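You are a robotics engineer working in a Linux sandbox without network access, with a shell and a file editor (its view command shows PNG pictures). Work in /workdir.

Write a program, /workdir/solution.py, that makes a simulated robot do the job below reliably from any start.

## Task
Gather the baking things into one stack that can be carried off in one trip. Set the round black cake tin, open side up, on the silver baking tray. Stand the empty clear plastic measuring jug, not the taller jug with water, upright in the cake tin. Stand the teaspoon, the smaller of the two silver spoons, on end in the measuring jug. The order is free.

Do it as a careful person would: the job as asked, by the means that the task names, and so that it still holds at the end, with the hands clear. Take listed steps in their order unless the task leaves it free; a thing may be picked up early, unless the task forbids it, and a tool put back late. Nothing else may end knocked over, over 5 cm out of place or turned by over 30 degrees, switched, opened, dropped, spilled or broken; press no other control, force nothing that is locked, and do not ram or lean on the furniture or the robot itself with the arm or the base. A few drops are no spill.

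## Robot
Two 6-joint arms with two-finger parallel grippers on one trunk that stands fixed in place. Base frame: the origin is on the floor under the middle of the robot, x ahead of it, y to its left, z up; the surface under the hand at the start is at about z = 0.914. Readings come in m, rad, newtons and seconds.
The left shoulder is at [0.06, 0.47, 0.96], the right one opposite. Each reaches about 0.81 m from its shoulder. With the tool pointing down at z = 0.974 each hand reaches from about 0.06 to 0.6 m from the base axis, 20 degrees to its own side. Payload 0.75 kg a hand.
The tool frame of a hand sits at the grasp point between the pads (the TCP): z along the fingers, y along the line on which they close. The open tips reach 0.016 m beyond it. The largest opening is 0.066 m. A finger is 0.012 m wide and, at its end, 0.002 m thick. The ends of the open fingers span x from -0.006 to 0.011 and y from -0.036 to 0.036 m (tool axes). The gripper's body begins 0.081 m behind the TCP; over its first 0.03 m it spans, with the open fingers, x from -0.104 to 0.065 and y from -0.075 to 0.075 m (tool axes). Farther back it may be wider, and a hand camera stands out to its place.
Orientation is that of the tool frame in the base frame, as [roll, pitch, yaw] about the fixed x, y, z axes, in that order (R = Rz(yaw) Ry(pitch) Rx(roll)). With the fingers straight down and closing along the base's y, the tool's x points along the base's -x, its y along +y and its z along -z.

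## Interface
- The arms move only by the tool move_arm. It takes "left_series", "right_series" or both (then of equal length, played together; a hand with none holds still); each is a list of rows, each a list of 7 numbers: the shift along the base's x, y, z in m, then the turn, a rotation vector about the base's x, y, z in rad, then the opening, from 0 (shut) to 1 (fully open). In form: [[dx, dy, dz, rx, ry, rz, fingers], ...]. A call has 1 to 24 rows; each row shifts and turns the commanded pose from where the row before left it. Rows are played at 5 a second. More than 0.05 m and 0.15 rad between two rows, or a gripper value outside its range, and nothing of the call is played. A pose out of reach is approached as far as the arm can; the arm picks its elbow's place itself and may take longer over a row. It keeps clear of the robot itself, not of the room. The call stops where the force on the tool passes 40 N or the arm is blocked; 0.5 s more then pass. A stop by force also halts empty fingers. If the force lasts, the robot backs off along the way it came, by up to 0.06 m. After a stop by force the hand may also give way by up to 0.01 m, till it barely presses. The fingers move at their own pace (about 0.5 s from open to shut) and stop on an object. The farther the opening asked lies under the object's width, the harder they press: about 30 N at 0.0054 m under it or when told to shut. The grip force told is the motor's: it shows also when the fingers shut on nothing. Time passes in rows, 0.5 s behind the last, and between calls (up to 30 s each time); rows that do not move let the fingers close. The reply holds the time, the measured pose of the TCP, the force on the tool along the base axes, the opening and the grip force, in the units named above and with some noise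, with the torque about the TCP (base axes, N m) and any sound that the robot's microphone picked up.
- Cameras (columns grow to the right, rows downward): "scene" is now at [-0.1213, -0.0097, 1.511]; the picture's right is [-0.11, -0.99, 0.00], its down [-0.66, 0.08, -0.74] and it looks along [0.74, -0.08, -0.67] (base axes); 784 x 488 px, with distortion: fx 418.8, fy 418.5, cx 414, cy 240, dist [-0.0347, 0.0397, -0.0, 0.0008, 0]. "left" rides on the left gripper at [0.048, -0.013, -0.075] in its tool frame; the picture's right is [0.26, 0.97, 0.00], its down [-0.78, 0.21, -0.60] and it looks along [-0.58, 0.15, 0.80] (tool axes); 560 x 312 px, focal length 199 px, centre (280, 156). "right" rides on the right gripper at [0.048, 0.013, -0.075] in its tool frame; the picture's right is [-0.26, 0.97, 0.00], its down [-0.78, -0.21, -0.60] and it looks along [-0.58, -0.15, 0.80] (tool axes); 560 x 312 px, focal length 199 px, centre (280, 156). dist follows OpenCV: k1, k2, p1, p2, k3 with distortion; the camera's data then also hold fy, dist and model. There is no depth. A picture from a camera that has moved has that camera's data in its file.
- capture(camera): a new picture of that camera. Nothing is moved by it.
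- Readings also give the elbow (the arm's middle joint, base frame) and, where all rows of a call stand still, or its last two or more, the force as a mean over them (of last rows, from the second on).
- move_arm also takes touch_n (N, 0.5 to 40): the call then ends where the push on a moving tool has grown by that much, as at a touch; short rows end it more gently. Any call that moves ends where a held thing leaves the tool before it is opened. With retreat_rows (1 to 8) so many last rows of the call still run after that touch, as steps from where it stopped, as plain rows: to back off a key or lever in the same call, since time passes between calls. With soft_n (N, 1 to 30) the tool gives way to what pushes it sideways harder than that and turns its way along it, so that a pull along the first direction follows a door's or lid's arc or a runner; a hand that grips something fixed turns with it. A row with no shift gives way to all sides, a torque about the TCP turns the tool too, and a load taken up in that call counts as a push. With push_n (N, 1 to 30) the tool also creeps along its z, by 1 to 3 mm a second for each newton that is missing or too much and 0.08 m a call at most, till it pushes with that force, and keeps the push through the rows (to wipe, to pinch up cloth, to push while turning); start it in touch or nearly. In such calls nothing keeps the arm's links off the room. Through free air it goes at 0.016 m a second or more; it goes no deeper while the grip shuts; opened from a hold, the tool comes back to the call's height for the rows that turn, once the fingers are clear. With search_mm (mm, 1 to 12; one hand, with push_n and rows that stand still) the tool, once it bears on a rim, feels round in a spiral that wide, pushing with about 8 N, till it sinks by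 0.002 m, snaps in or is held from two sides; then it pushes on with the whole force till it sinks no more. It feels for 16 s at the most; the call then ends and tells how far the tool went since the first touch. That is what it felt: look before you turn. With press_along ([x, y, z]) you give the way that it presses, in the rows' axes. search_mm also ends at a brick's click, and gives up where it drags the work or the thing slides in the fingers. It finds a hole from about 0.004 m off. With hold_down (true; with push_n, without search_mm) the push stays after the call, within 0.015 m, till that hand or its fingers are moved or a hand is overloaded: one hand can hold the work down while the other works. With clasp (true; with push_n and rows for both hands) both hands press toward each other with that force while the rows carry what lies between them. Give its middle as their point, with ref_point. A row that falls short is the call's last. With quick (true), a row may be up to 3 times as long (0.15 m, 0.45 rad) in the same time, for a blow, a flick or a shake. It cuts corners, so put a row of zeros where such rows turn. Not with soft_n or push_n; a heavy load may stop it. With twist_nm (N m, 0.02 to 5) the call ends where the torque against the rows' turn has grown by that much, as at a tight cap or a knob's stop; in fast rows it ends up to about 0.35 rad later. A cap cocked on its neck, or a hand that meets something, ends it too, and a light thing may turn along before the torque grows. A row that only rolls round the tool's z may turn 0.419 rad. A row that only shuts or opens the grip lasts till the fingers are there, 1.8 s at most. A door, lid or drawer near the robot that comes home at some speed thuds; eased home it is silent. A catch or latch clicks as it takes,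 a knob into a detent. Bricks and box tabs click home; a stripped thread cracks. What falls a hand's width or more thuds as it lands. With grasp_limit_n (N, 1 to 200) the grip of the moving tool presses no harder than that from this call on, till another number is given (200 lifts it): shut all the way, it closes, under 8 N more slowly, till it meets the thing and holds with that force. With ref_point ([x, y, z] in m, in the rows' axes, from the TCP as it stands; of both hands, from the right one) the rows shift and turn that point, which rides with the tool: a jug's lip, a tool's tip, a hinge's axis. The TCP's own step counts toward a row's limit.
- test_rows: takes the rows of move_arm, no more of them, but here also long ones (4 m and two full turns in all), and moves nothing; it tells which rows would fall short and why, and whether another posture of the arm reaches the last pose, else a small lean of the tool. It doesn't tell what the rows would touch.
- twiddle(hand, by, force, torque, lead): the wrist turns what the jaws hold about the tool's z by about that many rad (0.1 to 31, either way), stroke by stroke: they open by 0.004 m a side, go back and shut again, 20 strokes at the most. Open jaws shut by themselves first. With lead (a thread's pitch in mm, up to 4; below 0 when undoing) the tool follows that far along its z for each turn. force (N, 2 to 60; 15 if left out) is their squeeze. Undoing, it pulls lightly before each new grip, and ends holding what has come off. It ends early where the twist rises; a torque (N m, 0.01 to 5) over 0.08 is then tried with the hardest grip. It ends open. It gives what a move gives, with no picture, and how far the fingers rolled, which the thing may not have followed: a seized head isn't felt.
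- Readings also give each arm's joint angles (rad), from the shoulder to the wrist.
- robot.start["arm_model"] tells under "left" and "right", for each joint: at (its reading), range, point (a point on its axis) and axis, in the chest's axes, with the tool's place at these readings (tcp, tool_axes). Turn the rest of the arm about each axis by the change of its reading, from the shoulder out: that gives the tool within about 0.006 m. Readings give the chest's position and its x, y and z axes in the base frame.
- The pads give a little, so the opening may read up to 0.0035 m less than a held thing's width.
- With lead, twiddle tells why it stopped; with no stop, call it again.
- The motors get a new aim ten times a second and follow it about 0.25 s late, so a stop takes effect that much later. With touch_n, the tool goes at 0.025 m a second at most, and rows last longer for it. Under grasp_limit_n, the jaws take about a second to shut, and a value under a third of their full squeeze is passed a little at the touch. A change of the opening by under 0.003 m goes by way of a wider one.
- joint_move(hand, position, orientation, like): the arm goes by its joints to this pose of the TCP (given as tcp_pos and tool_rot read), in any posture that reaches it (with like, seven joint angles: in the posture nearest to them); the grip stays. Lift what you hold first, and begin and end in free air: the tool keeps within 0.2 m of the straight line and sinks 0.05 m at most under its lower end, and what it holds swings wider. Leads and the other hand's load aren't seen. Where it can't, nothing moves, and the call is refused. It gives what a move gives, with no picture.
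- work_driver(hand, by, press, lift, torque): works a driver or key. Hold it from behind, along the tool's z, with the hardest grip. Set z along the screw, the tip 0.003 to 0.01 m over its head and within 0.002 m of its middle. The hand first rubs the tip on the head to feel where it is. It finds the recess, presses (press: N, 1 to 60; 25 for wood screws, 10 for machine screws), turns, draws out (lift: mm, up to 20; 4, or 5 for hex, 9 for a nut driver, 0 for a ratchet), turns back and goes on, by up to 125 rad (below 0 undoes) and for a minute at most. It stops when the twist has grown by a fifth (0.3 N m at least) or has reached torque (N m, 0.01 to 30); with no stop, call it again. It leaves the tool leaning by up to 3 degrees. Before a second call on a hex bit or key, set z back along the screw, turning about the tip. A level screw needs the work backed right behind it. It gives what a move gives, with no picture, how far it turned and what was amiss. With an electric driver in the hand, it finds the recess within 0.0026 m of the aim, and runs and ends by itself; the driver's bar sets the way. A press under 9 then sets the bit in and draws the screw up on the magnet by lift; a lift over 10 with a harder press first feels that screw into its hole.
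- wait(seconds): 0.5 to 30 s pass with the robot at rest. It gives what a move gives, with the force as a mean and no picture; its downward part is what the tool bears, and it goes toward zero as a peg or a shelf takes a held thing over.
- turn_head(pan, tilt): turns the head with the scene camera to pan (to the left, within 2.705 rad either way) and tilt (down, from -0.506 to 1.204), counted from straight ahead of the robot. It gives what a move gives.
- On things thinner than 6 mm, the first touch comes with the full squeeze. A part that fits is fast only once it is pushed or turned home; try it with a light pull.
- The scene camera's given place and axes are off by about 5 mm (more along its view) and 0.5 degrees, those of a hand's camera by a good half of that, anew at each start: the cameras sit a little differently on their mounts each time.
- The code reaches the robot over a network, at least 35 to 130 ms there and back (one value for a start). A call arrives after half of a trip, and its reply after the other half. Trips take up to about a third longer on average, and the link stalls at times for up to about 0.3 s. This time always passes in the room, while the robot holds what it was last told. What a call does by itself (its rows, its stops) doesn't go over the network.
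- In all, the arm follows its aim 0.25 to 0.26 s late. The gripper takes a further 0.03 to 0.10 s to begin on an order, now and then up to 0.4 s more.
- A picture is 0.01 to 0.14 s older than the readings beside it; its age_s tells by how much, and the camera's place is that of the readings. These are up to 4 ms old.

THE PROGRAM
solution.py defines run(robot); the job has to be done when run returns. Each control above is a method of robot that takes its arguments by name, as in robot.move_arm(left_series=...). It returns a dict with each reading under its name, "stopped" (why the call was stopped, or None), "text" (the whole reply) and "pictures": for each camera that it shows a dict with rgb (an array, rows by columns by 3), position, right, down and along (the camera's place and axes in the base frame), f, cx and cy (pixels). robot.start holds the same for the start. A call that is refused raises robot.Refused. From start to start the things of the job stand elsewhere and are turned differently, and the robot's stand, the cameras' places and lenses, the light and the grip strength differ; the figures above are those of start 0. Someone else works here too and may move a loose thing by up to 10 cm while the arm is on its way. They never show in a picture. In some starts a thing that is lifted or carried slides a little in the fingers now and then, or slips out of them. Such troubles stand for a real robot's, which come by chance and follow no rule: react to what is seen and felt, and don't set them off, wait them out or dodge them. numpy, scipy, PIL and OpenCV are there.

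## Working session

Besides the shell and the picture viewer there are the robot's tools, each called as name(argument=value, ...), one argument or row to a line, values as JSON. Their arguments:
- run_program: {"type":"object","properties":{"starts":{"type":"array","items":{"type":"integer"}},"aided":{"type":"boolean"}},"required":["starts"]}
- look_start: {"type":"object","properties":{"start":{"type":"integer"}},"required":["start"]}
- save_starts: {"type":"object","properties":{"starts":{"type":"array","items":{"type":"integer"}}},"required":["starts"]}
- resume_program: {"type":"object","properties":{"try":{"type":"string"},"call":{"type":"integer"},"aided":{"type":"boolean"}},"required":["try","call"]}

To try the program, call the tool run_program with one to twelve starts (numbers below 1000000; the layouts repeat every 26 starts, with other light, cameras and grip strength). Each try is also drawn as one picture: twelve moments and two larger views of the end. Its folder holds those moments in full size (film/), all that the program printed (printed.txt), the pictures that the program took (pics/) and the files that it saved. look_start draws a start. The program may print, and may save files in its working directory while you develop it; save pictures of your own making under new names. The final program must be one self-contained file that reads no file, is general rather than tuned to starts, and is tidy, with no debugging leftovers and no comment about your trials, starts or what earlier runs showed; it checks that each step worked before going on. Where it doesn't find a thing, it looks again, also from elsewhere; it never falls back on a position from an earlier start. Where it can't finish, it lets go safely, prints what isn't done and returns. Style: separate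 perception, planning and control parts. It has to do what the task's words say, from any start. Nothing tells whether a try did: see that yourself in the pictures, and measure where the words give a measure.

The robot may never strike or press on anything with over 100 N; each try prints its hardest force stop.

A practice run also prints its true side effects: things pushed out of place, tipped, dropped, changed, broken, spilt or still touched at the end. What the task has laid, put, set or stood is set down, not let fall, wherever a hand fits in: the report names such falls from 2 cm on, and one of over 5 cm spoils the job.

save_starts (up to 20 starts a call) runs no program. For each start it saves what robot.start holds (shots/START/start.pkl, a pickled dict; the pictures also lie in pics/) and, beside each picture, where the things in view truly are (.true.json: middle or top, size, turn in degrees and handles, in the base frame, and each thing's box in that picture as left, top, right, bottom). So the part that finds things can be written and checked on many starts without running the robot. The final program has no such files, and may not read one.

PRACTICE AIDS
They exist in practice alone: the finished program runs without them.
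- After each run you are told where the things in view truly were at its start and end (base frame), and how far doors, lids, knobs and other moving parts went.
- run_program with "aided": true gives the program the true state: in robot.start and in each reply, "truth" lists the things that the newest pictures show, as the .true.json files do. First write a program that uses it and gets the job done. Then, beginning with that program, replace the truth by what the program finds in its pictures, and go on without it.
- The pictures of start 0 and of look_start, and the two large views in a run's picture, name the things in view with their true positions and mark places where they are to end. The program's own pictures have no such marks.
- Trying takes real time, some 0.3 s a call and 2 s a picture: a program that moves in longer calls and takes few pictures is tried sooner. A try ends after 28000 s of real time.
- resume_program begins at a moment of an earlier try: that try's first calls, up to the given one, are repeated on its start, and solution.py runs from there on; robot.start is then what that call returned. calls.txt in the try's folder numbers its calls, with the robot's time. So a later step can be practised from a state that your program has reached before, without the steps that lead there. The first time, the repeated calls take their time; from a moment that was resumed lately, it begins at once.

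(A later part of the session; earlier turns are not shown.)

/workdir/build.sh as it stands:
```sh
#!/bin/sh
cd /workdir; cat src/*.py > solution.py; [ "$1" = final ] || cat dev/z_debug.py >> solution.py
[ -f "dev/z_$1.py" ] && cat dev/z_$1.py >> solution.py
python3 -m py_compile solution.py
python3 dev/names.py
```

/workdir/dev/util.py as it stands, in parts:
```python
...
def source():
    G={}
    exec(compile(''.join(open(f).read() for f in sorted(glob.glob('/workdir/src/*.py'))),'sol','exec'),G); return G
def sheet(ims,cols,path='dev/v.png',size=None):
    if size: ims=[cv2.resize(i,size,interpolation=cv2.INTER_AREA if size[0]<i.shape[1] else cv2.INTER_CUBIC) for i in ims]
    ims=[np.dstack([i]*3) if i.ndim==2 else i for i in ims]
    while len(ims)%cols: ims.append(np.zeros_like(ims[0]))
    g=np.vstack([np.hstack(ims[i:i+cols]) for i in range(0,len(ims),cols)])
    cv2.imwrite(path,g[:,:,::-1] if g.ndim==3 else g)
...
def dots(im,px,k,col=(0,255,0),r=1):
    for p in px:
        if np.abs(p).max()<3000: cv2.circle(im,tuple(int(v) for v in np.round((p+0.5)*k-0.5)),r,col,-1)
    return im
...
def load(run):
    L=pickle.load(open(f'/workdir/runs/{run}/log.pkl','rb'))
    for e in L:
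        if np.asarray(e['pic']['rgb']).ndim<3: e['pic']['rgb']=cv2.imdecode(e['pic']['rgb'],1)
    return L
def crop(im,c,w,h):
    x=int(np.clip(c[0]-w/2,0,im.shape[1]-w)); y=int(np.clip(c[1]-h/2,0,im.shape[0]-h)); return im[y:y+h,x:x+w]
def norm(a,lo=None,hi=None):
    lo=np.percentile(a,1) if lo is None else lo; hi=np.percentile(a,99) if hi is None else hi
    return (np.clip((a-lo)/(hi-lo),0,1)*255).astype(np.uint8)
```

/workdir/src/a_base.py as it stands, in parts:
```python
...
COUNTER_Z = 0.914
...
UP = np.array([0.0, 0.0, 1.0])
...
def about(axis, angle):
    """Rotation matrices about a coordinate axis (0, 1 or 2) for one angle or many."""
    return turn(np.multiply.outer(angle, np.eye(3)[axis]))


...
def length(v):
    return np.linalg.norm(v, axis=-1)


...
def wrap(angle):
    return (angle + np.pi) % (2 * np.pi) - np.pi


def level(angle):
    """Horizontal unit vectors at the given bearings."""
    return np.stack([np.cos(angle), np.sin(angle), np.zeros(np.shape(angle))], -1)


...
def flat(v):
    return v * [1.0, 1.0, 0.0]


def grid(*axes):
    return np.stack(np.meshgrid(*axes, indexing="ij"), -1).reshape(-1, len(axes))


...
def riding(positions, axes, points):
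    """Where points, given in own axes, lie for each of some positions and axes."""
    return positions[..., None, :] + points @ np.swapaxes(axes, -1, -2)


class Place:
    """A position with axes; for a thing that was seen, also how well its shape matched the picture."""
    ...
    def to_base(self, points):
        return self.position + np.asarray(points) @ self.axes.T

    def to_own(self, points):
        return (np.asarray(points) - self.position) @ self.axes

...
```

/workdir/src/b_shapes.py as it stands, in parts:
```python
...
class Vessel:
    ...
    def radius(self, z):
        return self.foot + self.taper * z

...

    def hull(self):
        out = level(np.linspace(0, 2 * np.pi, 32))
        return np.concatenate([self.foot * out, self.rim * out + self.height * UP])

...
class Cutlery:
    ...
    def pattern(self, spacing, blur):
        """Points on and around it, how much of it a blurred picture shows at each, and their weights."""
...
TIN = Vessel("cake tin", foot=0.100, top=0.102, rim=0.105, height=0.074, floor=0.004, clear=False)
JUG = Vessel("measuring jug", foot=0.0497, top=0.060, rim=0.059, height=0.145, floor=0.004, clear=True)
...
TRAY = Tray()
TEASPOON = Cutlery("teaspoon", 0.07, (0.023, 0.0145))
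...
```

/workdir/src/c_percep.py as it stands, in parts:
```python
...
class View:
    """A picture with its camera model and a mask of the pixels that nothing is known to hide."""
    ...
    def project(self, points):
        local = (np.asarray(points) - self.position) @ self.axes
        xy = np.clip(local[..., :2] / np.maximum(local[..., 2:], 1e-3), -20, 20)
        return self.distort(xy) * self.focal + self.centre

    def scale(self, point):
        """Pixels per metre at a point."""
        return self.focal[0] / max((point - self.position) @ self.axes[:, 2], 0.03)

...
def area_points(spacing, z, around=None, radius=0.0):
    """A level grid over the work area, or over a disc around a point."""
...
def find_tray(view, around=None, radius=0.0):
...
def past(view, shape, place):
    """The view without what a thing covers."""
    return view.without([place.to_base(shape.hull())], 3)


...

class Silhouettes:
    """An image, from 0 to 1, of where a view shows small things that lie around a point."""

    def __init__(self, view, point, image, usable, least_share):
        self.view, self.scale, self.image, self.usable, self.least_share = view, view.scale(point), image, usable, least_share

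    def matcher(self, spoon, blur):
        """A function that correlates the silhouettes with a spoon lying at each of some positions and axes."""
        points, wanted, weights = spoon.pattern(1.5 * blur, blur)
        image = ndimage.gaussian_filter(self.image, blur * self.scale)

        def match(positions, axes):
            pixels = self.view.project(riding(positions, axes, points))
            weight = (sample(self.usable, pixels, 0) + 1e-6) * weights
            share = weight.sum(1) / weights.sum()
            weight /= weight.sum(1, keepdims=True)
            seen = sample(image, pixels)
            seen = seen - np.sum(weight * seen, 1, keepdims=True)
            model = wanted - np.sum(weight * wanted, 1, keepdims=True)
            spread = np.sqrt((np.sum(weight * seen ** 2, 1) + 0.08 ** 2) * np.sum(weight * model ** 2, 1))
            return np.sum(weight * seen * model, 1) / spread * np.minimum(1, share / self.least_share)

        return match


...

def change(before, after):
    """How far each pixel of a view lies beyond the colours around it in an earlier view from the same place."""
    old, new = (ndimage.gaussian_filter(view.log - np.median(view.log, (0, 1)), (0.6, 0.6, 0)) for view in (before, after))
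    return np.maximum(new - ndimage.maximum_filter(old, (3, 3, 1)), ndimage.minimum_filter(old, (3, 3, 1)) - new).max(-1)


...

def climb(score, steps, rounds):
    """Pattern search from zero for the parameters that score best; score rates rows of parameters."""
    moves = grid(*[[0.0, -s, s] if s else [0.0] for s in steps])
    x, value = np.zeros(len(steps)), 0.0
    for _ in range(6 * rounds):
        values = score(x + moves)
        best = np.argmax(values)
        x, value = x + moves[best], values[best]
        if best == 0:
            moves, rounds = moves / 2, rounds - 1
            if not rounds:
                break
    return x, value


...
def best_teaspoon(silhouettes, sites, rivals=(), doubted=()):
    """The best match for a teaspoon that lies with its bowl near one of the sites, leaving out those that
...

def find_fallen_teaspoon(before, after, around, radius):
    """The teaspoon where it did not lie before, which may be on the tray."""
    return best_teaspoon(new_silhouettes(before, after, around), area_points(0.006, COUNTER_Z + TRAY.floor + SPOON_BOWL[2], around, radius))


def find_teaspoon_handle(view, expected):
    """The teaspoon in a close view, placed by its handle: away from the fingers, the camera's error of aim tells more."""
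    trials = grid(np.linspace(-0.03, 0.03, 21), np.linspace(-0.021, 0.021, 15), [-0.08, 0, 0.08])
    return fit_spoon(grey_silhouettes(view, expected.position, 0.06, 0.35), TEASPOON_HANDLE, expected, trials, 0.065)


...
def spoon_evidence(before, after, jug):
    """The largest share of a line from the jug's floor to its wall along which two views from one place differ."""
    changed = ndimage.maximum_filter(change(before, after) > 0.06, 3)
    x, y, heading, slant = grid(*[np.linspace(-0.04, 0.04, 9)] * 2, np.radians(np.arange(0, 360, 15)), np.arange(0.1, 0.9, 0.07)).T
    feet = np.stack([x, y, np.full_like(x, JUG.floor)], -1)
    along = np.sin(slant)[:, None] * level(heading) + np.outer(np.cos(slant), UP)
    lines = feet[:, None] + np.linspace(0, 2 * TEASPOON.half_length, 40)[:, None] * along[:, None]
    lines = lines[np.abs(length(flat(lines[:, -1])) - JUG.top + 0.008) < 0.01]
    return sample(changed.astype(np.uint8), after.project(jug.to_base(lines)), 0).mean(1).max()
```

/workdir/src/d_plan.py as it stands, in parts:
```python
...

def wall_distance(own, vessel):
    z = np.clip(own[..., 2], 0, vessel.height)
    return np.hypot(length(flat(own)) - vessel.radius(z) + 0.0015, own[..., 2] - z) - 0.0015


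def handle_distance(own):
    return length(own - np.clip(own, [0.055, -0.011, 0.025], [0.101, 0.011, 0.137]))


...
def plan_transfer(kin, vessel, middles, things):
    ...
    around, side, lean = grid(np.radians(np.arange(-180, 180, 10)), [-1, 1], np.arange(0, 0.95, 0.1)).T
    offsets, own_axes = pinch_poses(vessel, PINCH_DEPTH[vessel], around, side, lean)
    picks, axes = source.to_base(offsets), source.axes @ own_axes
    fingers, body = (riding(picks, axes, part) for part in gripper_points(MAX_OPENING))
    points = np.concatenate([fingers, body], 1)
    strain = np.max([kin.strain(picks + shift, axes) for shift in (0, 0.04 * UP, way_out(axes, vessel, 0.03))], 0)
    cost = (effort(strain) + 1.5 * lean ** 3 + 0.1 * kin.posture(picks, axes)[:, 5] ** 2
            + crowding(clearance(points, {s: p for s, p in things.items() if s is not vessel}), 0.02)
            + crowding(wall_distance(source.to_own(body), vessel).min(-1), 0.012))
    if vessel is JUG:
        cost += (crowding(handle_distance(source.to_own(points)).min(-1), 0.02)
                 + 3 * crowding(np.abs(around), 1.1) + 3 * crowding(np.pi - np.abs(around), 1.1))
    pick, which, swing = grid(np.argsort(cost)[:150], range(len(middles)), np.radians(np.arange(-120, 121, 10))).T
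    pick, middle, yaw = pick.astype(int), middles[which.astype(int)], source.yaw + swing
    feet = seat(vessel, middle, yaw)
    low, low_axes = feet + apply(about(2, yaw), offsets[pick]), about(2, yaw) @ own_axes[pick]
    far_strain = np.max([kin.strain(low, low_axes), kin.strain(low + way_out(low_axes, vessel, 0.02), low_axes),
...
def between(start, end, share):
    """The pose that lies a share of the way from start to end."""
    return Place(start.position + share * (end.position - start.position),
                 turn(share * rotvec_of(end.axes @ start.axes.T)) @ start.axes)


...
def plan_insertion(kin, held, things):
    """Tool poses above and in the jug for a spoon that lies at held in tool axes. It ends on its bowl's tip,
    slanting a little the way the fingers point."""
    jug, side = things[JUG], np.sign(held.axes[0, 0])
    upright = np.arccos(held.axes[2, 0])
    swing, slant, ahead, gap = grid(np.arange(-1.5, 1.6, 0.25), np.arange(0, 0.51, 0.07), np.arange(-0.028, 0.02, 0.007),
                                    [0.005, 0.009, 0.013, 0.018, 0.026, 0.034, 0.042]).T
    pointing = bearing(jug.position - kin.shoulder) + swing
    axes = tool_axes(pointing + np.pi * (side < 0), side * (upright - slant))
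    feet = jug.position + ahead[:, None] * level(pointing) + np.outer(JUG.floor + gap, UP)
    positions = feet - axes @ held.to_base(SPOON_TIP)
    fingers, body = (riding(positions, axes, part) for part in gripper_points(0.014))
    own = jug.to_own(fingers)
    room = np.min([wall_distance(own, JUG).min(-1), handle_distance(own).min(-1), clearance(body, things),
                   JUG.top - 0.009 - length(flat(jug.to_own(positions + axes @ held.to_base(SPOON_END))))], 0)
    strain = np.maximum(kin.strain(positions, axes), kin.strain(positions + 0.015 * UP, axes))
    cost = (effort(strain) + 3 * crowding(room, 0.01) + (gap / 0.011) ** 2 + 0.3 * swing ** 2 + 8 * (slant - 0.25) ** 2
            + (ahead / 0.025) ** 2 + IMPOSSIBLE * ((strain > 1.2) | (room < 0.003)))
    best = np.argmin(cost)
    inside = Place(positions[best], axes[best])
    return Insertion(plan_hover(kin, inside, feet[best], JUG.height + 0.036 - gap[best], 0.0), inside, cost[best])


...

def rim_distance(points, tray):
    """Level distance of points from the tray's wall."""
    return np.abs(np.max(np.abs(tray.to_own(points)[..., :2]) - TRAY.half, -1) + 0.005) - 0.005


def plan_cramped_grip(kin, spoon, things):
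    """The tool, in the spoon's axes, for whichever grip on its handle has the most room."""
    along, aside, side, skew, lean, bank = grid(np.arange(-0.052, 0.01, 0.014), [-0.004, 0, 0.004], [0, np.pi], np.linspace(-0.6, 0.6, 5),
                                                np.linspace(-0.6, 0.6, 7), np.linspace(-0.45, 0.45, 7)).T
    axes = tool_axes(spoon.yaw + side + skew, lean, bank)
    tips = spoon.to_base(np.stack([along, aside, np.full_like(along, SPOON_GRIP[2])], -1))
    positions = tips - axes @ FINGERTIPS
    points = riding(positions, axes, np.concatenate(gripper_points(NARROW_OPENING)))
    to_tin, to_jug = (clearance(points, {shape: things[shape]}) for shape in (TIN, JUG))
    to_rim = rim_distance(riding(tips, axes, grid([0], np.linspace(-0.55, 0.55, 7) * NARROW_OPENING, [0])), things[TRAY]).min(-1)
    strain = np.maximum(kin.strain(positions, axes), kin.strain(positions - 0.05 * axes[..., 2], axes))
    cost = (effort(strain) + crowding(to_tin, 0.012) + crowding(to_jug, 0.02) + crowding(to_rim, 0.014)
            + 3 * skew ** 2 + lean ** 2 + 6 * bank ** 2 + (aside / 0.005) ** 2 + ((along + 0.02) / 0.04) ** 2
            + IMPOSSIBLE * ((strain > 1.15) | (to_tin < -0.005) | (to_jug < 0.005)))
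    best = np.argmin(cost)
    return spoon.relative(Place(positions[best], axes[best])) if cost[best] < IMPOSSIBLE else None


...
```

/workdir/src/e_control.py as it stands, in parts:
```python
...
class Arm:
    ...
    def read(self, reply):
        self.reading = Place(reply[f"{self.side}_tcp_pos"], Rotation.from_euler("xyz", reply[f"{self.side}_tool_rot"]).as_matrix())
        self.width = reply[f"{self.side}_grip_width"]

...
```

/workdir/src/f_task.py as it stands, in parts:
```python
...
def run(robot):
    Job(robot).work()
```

View /workdir/dev/v.png

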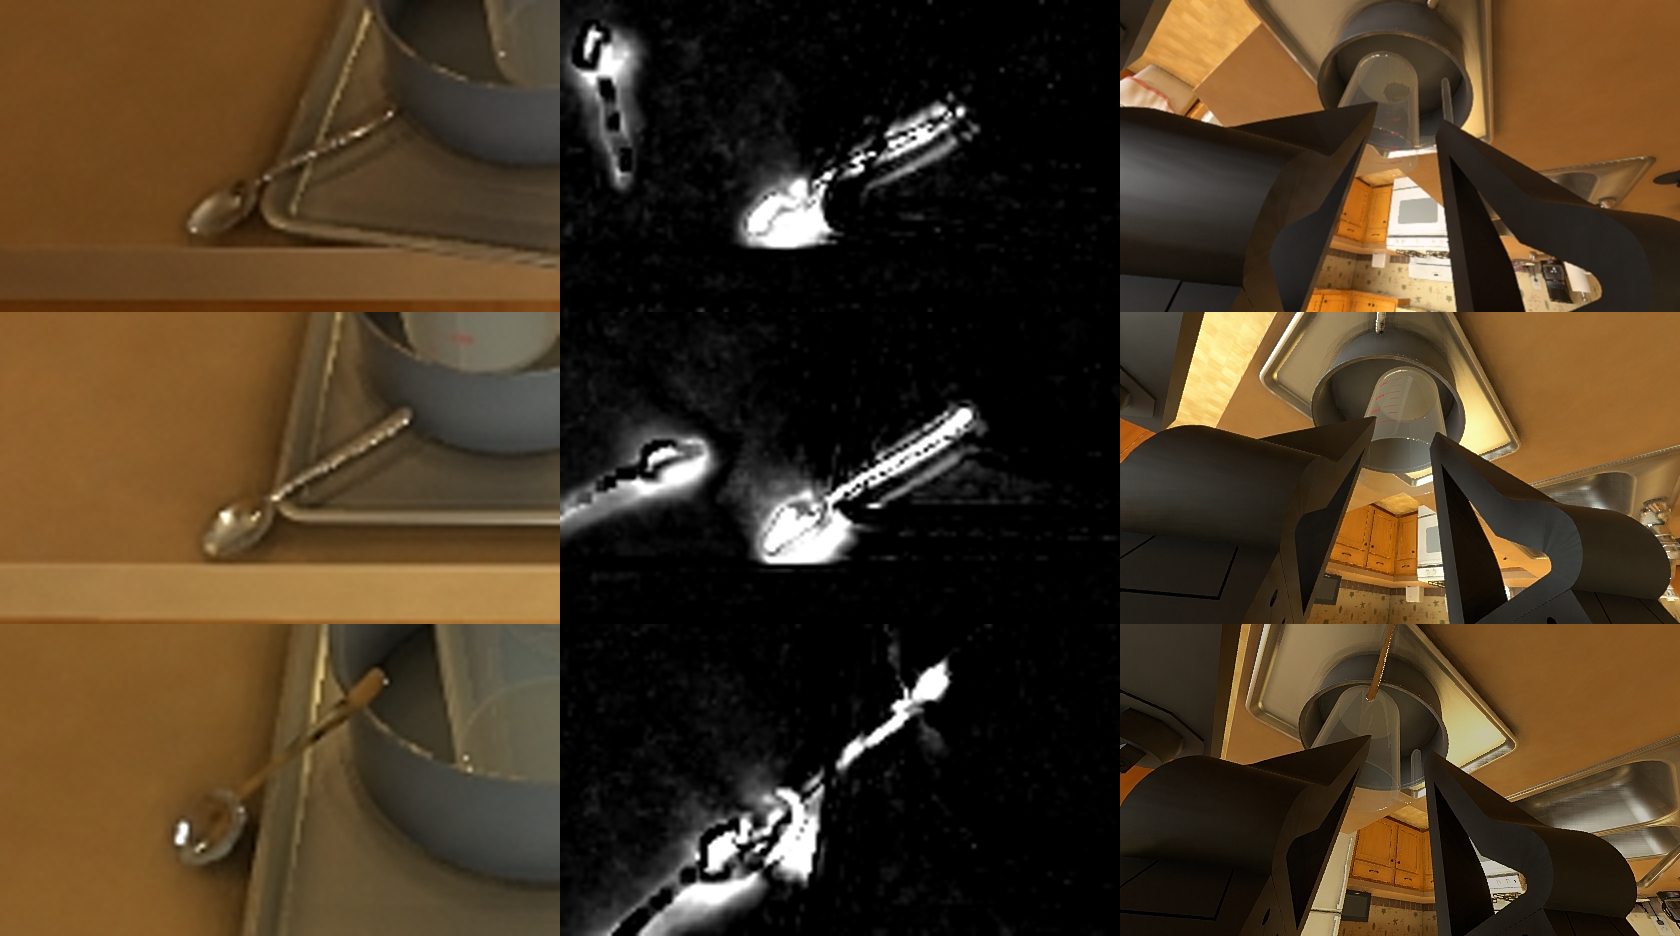

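```bash
cd /workdir && python3 - <<'E'
from dev.ed import *
# shapes
sub('b_shapes.py','''    def hull(self):
        return grid([-self.half[0]''','''    def wall_distance(self, own):
        """Level distance of points from the wall."""
        return np.abs(np.max(np.abs(own[..., :2]) - self.half, -1) + 0.005) - 0.005

    def hull(self):
        return grid([-self.half[0]''')
sub('b_shapes.py','''    def hull(self):
        out = level(np.linspace(0, 2''','''    def wall_distance(self, own):
        z = np.clip(own[..., 2], 0, self.height)
        return np.hypot(length(flat(own)) - self.radius(z) + 0.0015, own[..., 2] - z) - 0.0015

    def hull(self):
        out = level(np.linspace(0, 2''')
between('d_plan.py','def wall_distance(own, vessel):','def handle_distance','')
between('d_plan.py','def rim_distance(','def plan_cramped_grip','')
sub('d_plan.py','wall_distance(source.to_own(body), vessel)','vessel.wall_distance(source.to_own(body))')
sub('d_plan.py','wall_distance(own, JUG)','JUG.wall_distance(own)')
# perception
sub('c_percep.py','''    """An image, from 0 to 1, of where a view shows small things that lie around a point."""

    def __init__(self, view, point, image, usable, least_share):
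        self.view, self.scale, self.image, self.usable, self.least_share = view, view.scale(point), image, usable, least_share
''','''    """An image, from 0 to 1, of where a view shows small things that lie around a point or rest on the props."""

    def __init__(self, view, point, image, usable, least_share=0.8, props=None):
        self.view, self.scale, self.image, self.usable = view, view.scale(point), image, usable
        self.least_share, self.props = least_share, props
''')
sub('c_percep.py','class Silhouettes:','''def propped(positions, axes, things):
    """Positions and axes of level teaspoons, tipped up on their bowls by the walls of the things that their handles cross."""
    pivot, reach = np.array([0.058, 0.0, 0.0]), np.linspace(0.02, 0.128, 28)
    feet = positions + axes @ pivot
    under = feet[:, None] - reach[:, None] * axes[:, None, :, 0]
    walls = np.max([(shape.wall_distance(place.to_own(under)) < 0.0025) * shape.height for shape, place in things.items()], 0)
    lift = np.maximum(walls - np.interp(reach, [0.036, 0.04, 0.11], [TRAY.height, 0.008, 0.0]), 0)
    axes = axes @ about(1, np.minimum(np.arctan2(lift, reach), np.arccos(reach / reach[-1])).max(1))
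    return feet - axes @ pivot, axes


class Silhouettes:''')
sub('c_percep.py','''            pixels = self.view.project(riding(positions, axes, points))
''','''            if self.props:
                positions, axes = propped(positions, axes, self.props)
            pixels = self.view.project(riding(positions, axes, points))
''')
between('c_percep.py','def change(before','def climb(','''def change(before, after, tints, play=1):
    """How far each pixel of a view, tinted in some ways, lies above those within play pixels of it in an earlier view."""
    old, new = (ndimage.gaussian_filter((view.log - np.median(view.log, (0, 1))) @ np.transpose(tints), (0.6, 0.6, 0)) for view in (before, after))
    return np.max(new - ndimage.maximum_filter(old, (2 * play + 1, 2 * play + 1, 1)), -1)


def new_silhouettes(before, after, point, props):
    """Things that have come into a view since an earlier one and are brighter or of another hue, unlike shadows."""
    tints = [(0.3, 0.3, 0.3), (-1.5, 0.3, 1.3), (1.5, -0.2, -1.1)]
    image = ndimage.grey_closing(np.clip((change(before, after, tints, 2) - 0.03) / 0.1, 0, 1), (4, 4))
    return Silhouettes(after, point, image, after.usable, props=props)


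''')
between('c_percep.py','def find_fallen_teaspoon','def find_teaspoon_handle','''def find_fallen_teaspoon(before, after, around, radius, things):
    """The teaspoon where it did not lie before, which may be on or against the things."""
    spoon = best_teaspoon(new_silhouettes(before, after, around, things), area_points(0.006, COUNTER_Z + 0.01, around, radius))
    (position,), (axes,) = propped(spoon.position[None], spoon.axes[None], things)
    return Place(position, axes, spoon.match)


''')
sub('c_percep.py','change(before, after) > 0.06','change(before, after, np.vstack([np.eye(3), -np.eye(3)])) > 0.06')
E
./build.sh drop
cat > dev/t20.py <<'E'
"""fallen spoon finder on forced drops: run[:after_idx]"""
from dev.t18 import *
import time
from multiprocessing import Pool
SH={'cake tin':TIN,'baking tray':TRAY,'measuring jug':JUG}
def cases(r):
    txt=open(f'runs/{r}/out.txt').read(); out=[]; last=b=None; pend=False
    for l in txt.split('\n'):
        m=re.match(r'\d+ PIC (\d+) scene next_step/survey',l)
        if m:
            last=int(m[1])
            if pend: out.append((r,b,last)); pend=False
        if 'close_look' in l: b=last
        if re.search('SETBACK (forced|the teaspoon is not in)',l) and b is not None: pend=True
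    return out
def one(c):
    r,b,k=c; L=load(r); B,A=View(L[b]['pic']),View(L[k]['pic']); T=L[k]['truth']['spoon']; c=A.project(T[0])
    if T[0][2]<.5: return None
    th={SH[n]:Place(*p) for n,p in L[min(k+1,len(L)-1)]['things'].items()}; T0=L[b]['truth']['spoon']; s0=Place(flat(T0[0])+.914*UP,about(2,np.radians(T0[1])))
    tr=find_tray(past(A,TIN,th[TIN]),th[TRAY].position,.03); A.position[2]-=tr.position[2]-.914; B.position=A.position
    way=flat(th[JUG].position-s0.position); area=(s0.position+way/2,length(way)/2+.18); B=past(B,TEASPOON,s0)
    t0=time.time(); f=find_fallen_teaspoon(B,A,*area,th); dt=time.time()-t0; S=new_silhouettes(B,A,area[0],th)
    e=about(2,np.radians(T[1])).T@(f.to_base([0,0,.007])-T[0])*1e3
    p,w,_=TEASPOON.pattern(.004,.001); im=dots(up(A.rgb,3),A.project(f.to_base(p[w>.4])),3)
    return f"{r}:{k} m{f.match:.2f} e {e.round()} dy {np.degrees(wrap(f.yaw-np.radians(T[1]))):.0f} t {np.degrees(f.tilt):.0f}/{T[2]} {dt:.1f}s",lab(crop(im,c*3,280,240),f'{r[-3:]}:{k}'),crop(up(norm(S.image,0,1),3),c*3,280,240)
if __name__=='__main__':
    C=[]
    for a in sys.argv[1:]:
        if ':' in a: r,b,k=a.split(':'); C.append((r,int(b),int(k)))
        else: C+=sum((cases(d[5:]) for d in sorted(glob.glob(f'runs/{a}*'))),[])
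    R=[x for x in Pool(2).map(one,C) if x]; print('\n'.join(x[0] for x in R)); sheet(sum(([x[1],x[2]] for x in R),[]),6)
E
OMP_NUM_THREADS=1 python3 -m dev.t20 021 020_start63 020_start65 019_start48 019_start30 021_start66:18:24 021_start66:18:26
```

```text
undefined {'rim_distance'} unused {'sys'}
021_start66:22 m0.84 e [-3.  7.  5.] dy -4 t 13/15 1.5s
021_start68:23 m0.91 e [-8. 11.  4.] dy -3 t 13/12 1.6s
021_start70:20 m0.61 e [ -6. -11.  -1.] dy 6 t 46/52 1.7s
020_start63:20 m0.86 e [2. 2. 2.] dy 0 t 0/18 1.7s
020_start65:28 m0.90 e [8. 8. 2.] dy -2 t 0/18 1.6s
020_start65:32 m0.83 e [ 6. -4.  5.] dy 4 t 13/7 1.6s
019_start48:25 m0.73 e [1. 4. 2.] dy -2 t 0/5 1.3s
019_start48:29 m0.50 e [86. 30. 13.] dy -146 t 11/0 1.9s
019_start30:22 m0.71 e [-3.  1.  2.] dy -2 t 0/18 1.2s
021_start66:24 m0.76 e [-250. -154.    5.] dy 93 t 13/12 1.8s
021_start66:26 m0.84 e [-4.  1.  5.] dy -1 t 13/12 1.6s
```

View /workdir/dev/v.png

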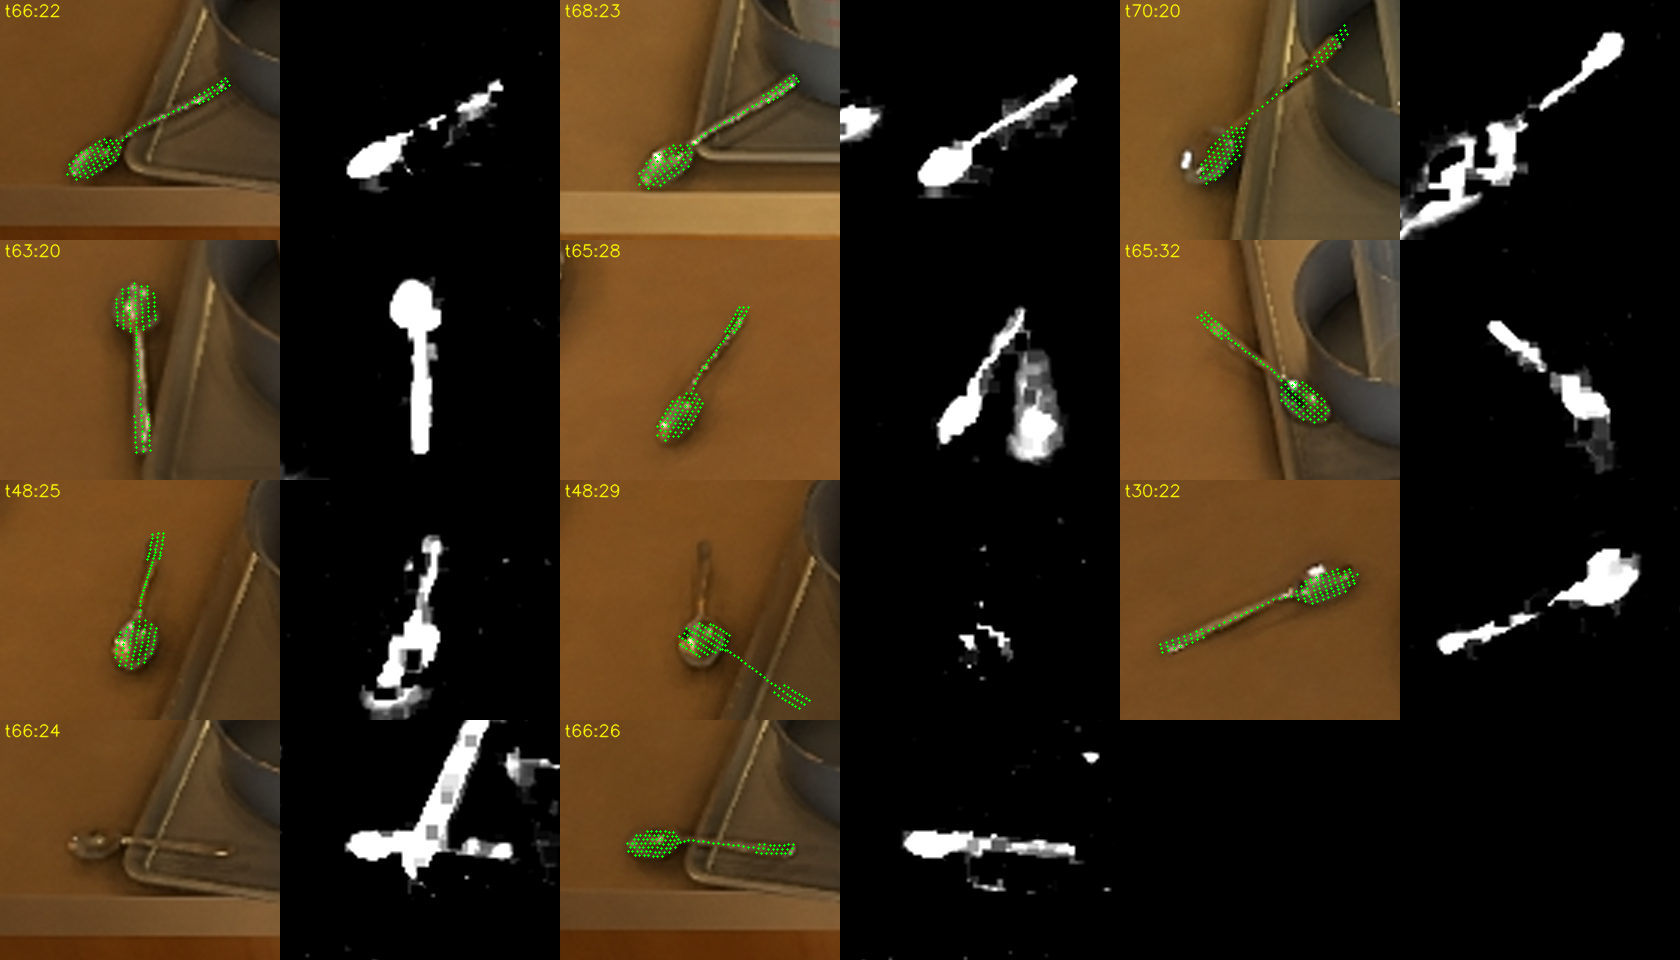

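```bash
cd /workdir && wc -l src/*.py dev/z_*.py && cat src/a_base.py src/b_shapes.py
```

```text
   99 src/a_base.py
  135 src/b_shapes.py
  424 src/c_percep.py
  370 src/d_plan.py
  154 src/e_control.py
  349 src/f_task.py
   73 dev/z_debug.py
   15 dev/z_drop.py
 1619 total
"""Stacks the cake tin on the baking tray, the measuring jug in the tin and the teaspoon in the jug."""
import copy
from collections import namedtuple

import numpy as np
import cv2
from scipy import ndimage
from scipy.spatial.transform import Rotation, Slerp

COUNTER_Z = 0.914
WORK_AREA = ((0.18, 0.88), (-0.66, 0.72))
UP = np.array([0.0, 0.0, 1.0])


# ============================== geometry ==============================

def turn(rotvec):
    return Rotation.from_rotvec(np.reshape(rotvec, (-1, 3))).as_matrix().reshape(np.shape(rotvec) + (3,))


def about(axis, angle):
    """Rotation matrices about a coordinate axis (0, 1 or 2) for one angle or many."""
    return turn(np.multiply.outer(angle, np.eye(3)[axis]))


def rotvec_of(matrix):
    return Rotation.from_matrix(matrix).as_rotvec()


def length(v):
    return np.linalg.norm(v, axis=-1)


def unit(v):
    return v / length(v)[..., None]


def wrap(angle):
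    return (angle + np.pi) % (2 * np.pi) - np.pi


def level(angle):
    """Horizontal unit vectors at the given bearings."""
    return np.stack([np.cos(angle), np.sin(angle), np.zeros(np.shape(angle))], -1)


def bearing(v):
    return np.arctan2(v[..., 1], v[..., 0])


def flat(v):
    return v * [1.0, 1.0, 0.0]


def grid(*axes):
    return np.stack(np.meshgrid(*axes, indexing="ij"), -1).reshape(-1, len(axes))


def apply(axes, vectors):
    return np.einsum("...ij,...j->...i", axes, vectors)


def riding(positions, axes, points):
    """Where points, given in own axes, lie for each of some positions and axes."""
    return positions[..., None, :] + points @ np.swapaxes(axes, -1, -2)


class Place:
    """A position with axes; for a thing that was seen, also how well its shape matched the picture."""

    def __init__(self, position, axes=None, match=0.0):
        self.position = np.array(position, float)
        self.axes = np.eye(3) if axes is None else axes
        self.match = match

    @property
    def yaw(self):
        return bearing(self.axes[:, 0])

    @property
    def tilt(self):
        return np.arccos(np.clip(self.axes[2, 2], -1, 1))

    def to_base(self, points):
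        return self.position + np.asarray(points) @ self.axes.T

    def to_own(self, points):
        return (np.asarray(points) - self.position) @ self.axes

    def shifted(self, shift):
        return Place(self.position + shift, self.axes, self.match)

    def relative(self, other):
        """The other place in this one's axes."""
        return Place(self.to_own(other.position), self.axes.T @ other.axes)

    def carrying(self, relative):
        """The inverse of relative."""
        return Place(self.to_base(relative.position), self.axes @ relative.axes)


# ============================== shapes ==============================
# A thing's own origin is the middle of its foot. A tint weighs the log colour channels so that
# the thing is brighter than the counter. An outline is given, for each eye point in own axes, as
# points, tangents, inward directions and visibility.

PALE = (-0.7, 0.0, 1.0)
DARK = (-1.0, 0.0, 0.5)
BRIGHT = (0.0, 0.0, 1.0)


class Vessel:
    """An open, round, slightly tapered vessel."""

    def __init__(self, name, foot, top, rim, height, floor, clear):
        self.name, self.foot, self.top, self.rim = name, foot, top, rim
        self.height, self.floor, self.clear = height, floor, clear
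        self.taper = (top - foot) / height
        self.tint = PALE if clear else DARK

    def radius(self, z):
        return self.foot + self.taper * z

    def outline(self, eyes, n):
        eyes = eyes[:, None, :]
        facing = bearing(eyes)
        near_half = np.arccos(np.clip(self.radius(eyes[..., 2]) / np.maximum(length(flat(eyes)), 1e-6), -1, 1))
        around = np.linspace(-np.pi, np.pi, n, endpoint=False)
        out = level(facing + around)
        near = np.abs(around) < near_half
        rim_seen = np.abs(np.abs(around) - near_half) > 0.25 if self.clear else ~near
        parts = [(self.rim * out + self.height * UP, np.cross(UP, out), -UP - self.taper * out, rim_seen),
                 (self.foot * out + 0.003 * UP, np.cross(UP, out), UP + self.taper * out, near)]
        z = np.linspace(0.1, 0.9, n // 4 if self.clear else n // 10)[:, None] * self.height
        for side in (-1, 1):
            out = level(facing + side * near_half) + np.zeros_like(z)
            seen = np.broadcast_to(near_half > 0.3, out.shape[:2])
            parts.append((self.radius(z) * out + z * UP, UP + self.taper * out, -out, seen))
        return [np.concatenate(column, 1) for column in zip(*parts)]

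    def wall_distance(self, own):
        z = np.clip(own[..., 2], 0, self.height)
        return np.hypot(length(flat(own)) - self.radius(z) + 0.0015, own[..., 2] - z) - 0.0015

    def hull(self):
        out = level(np.linspace(0, 2 * np.pi, 32))
        return np.concatenate([self.foot * out, self.rim * out + self.height * UP])

    def near_wall(self, eye):
        """The part of the wall that hides the inside from the eye, as flat pieces."""
        half = np.arccos(min(self.rim / length(flat(eye)), 1))
        out = level(bearing(eye) + np.linspace(-half, half, 13))
        edges = np.stack([self.foot * out, self.rim * out + self.height * UP], 1)
        return np.concatenate([edges[:-1], edges[1:]], 1)


class Tray:
    """A shallow rectangle with round corners, its long side along x."""
    name, tint = "baking tray", PALE
    half, corner, height, floor = np.array([0.195, 0.135]), 0.02, 0.017, 0.004

    def outline(self, eyes, n):
        points, inward = [], []
        for out in level(np.arange(4) * np.pi / 2):
            along = np.cross(UP, out)
            span = np.abs(along[:2]) @ self.half - self.corner
            for s in np.linspace(-span, span, n // 4):
                points.append(out * (np.abs(out[:2]) @ self.half) + s * along + self.height * UP)
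                inward.append(-out)
        columns = (np.array(points), np.cross(UP, inward), np.array(inward), np.ones(len(points), bool))
        return [np.broadcast_to(c, (len(eyes),) + c.shape) for c in columns]

    def wall_distance(self, own):
        """Level distance of points from the wall."""
        return np.abs(np.max(np.abs(own[..., :2]) - self.half, -1) + 0.005) - 0.005

    def hull(self):
        return grid([-self.half[0], self.half[0]], [-self.half[1], self.half[1]], [0.0, self.height])


class Cutlery:
    """A piece of cutlery lying along x with its oval head, given by half its length and width, at +x.
    In pictures it counts up to about extent from the handle's end."""

    def __init__(self, name, half_length, head, extent=np.inf):
        self.name, self.half_length, self.head, self.extent = name, half_length, head, extent

    def hull(self):
        return grid([-self.half_length, 0.0, self.half_length], [-0.015, 0.015], [0.0, 0.014])

    def pattern(self, spacing, blur):
        """Points on and around it, how much of it a blurred picture shows at each, and their weights."""
        (a, b), border, size = self.head, 0.01 + 2 * blur, self.half_length / 0.07
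        rows = int((b + border + 0.0005) / spacing)
        x, y = grid(np.arange(-self.half_length - border, self.half_length + border, spacing), np.arange(-rows, rows + 1) * spacing).T
        along = x / size
        z = size * np.interp(along, [-0.07, -0.05, 0.012, 0.028, 0.07], [0.003, 0.002, 0.012, 0.007, 0.008])
        handle = np.maximum(np.abs(y) - size * np.interp(along, [-0.05, 0.01], [0.004, 0.0026]), size * (np.abs(along + 0.02) - 0.05))
        u, v = (x - self.half_length + a) / a, y / b
        oval = np.hypot(u, v) + 1e-6
        outside = np.minimum(handle, (oval - 1) * oval / (np.hypot(u / a, v / b) + 1e-4))
        keep = outside < border
        weights = 1 / (1 + ((x + self.half_length) / self.extent) ** 6)
        return np.stack([x, y, z], -1)[keep], 0.5 - 0.5 * np.tanh(outside[keep] / (1.2 * blur)), weights[keep]


TIN = Vessel("cake tin", foot=0.100, top=0.102, rim=0.105, height=0.074, floor=0.004, clear=False)
JUG = Vessel("measuring jug", foot=0.0497, top=0.060, rim=0.059, height=0.145, floor=0.004, clear=True)
JUG_HANDLE = np.array([[0.066, 0, 0.132], [0.074, 0, 0.132], [0.082, 0, 0.132], [0.091, 0, 0.127]]
                      + [[0.096 - 0.005 * s, 0, 0.114 - 0.082 * s] for s in np.linspace(0, 1, 12)])
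JUG_HANDLE_SECTION = (0.0045, 0.011)
TRAY = Tray()
TEASPOON = Cutlery("teaspoon", 0.07, (0.023, 0.0145))
TEASPOON_HANDLE = Cutlery("teaspoon's handle", 0.07, (0.023, 0.0145), extent=0.07)
OTHER_CUTLERY = [Cutlery("dessert spoon", 0.095, (0.031, 0.02)), Cutlery("fork", 0.098, (0.04, 0.0135))]
SPOON_BOWL = np.array([0.047, 0.0, 0.008])

MAX_OPENING = 0.066
TIP_REACH = 0.016


def finger_corners(side, width):
    """Corners of one finger in tool axes."""
    return np.array([[0.002 + sign * x, side * (width / 2 + y), z]
                     for z, x, thick in ((0.018, 0.005, 0.003), (-0.042, 0.028, 0.028), (-0.06, 0.022, 0.028))
                     for sign in (-1, 1) for y in (0, thick)])


# The gripper behind its fingers, as groups of points in tool axes: rails, camera, bracket and wrist.
GRIPPER_BODY = [grid([-0.03, 0.0, 0.026], np.linspace(-0.075, 0.075, 7), [-0.07, -0.095]),
                np.concatenate([grid([0.026, 0.04, 0.062], [-0.022, 0, 0.022], [-0.078]), grid([0.05], [-0.022, 0.022], [-0.066])]),
                np.concatenate([grid([x], [-0.025, 0, 0.025], [z]) for x, z in (
                    (-0.04, -0.08), (-0.065, -0.105), (-0.087, -0.099), (-0.108, -0.092), (-0.118, -0.115), (-0.07, -0.132))]),
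                grid([-0.036, 0.036], [-0.036, 0.036], np.linspace(-0.11, -0.23, 5))]
```

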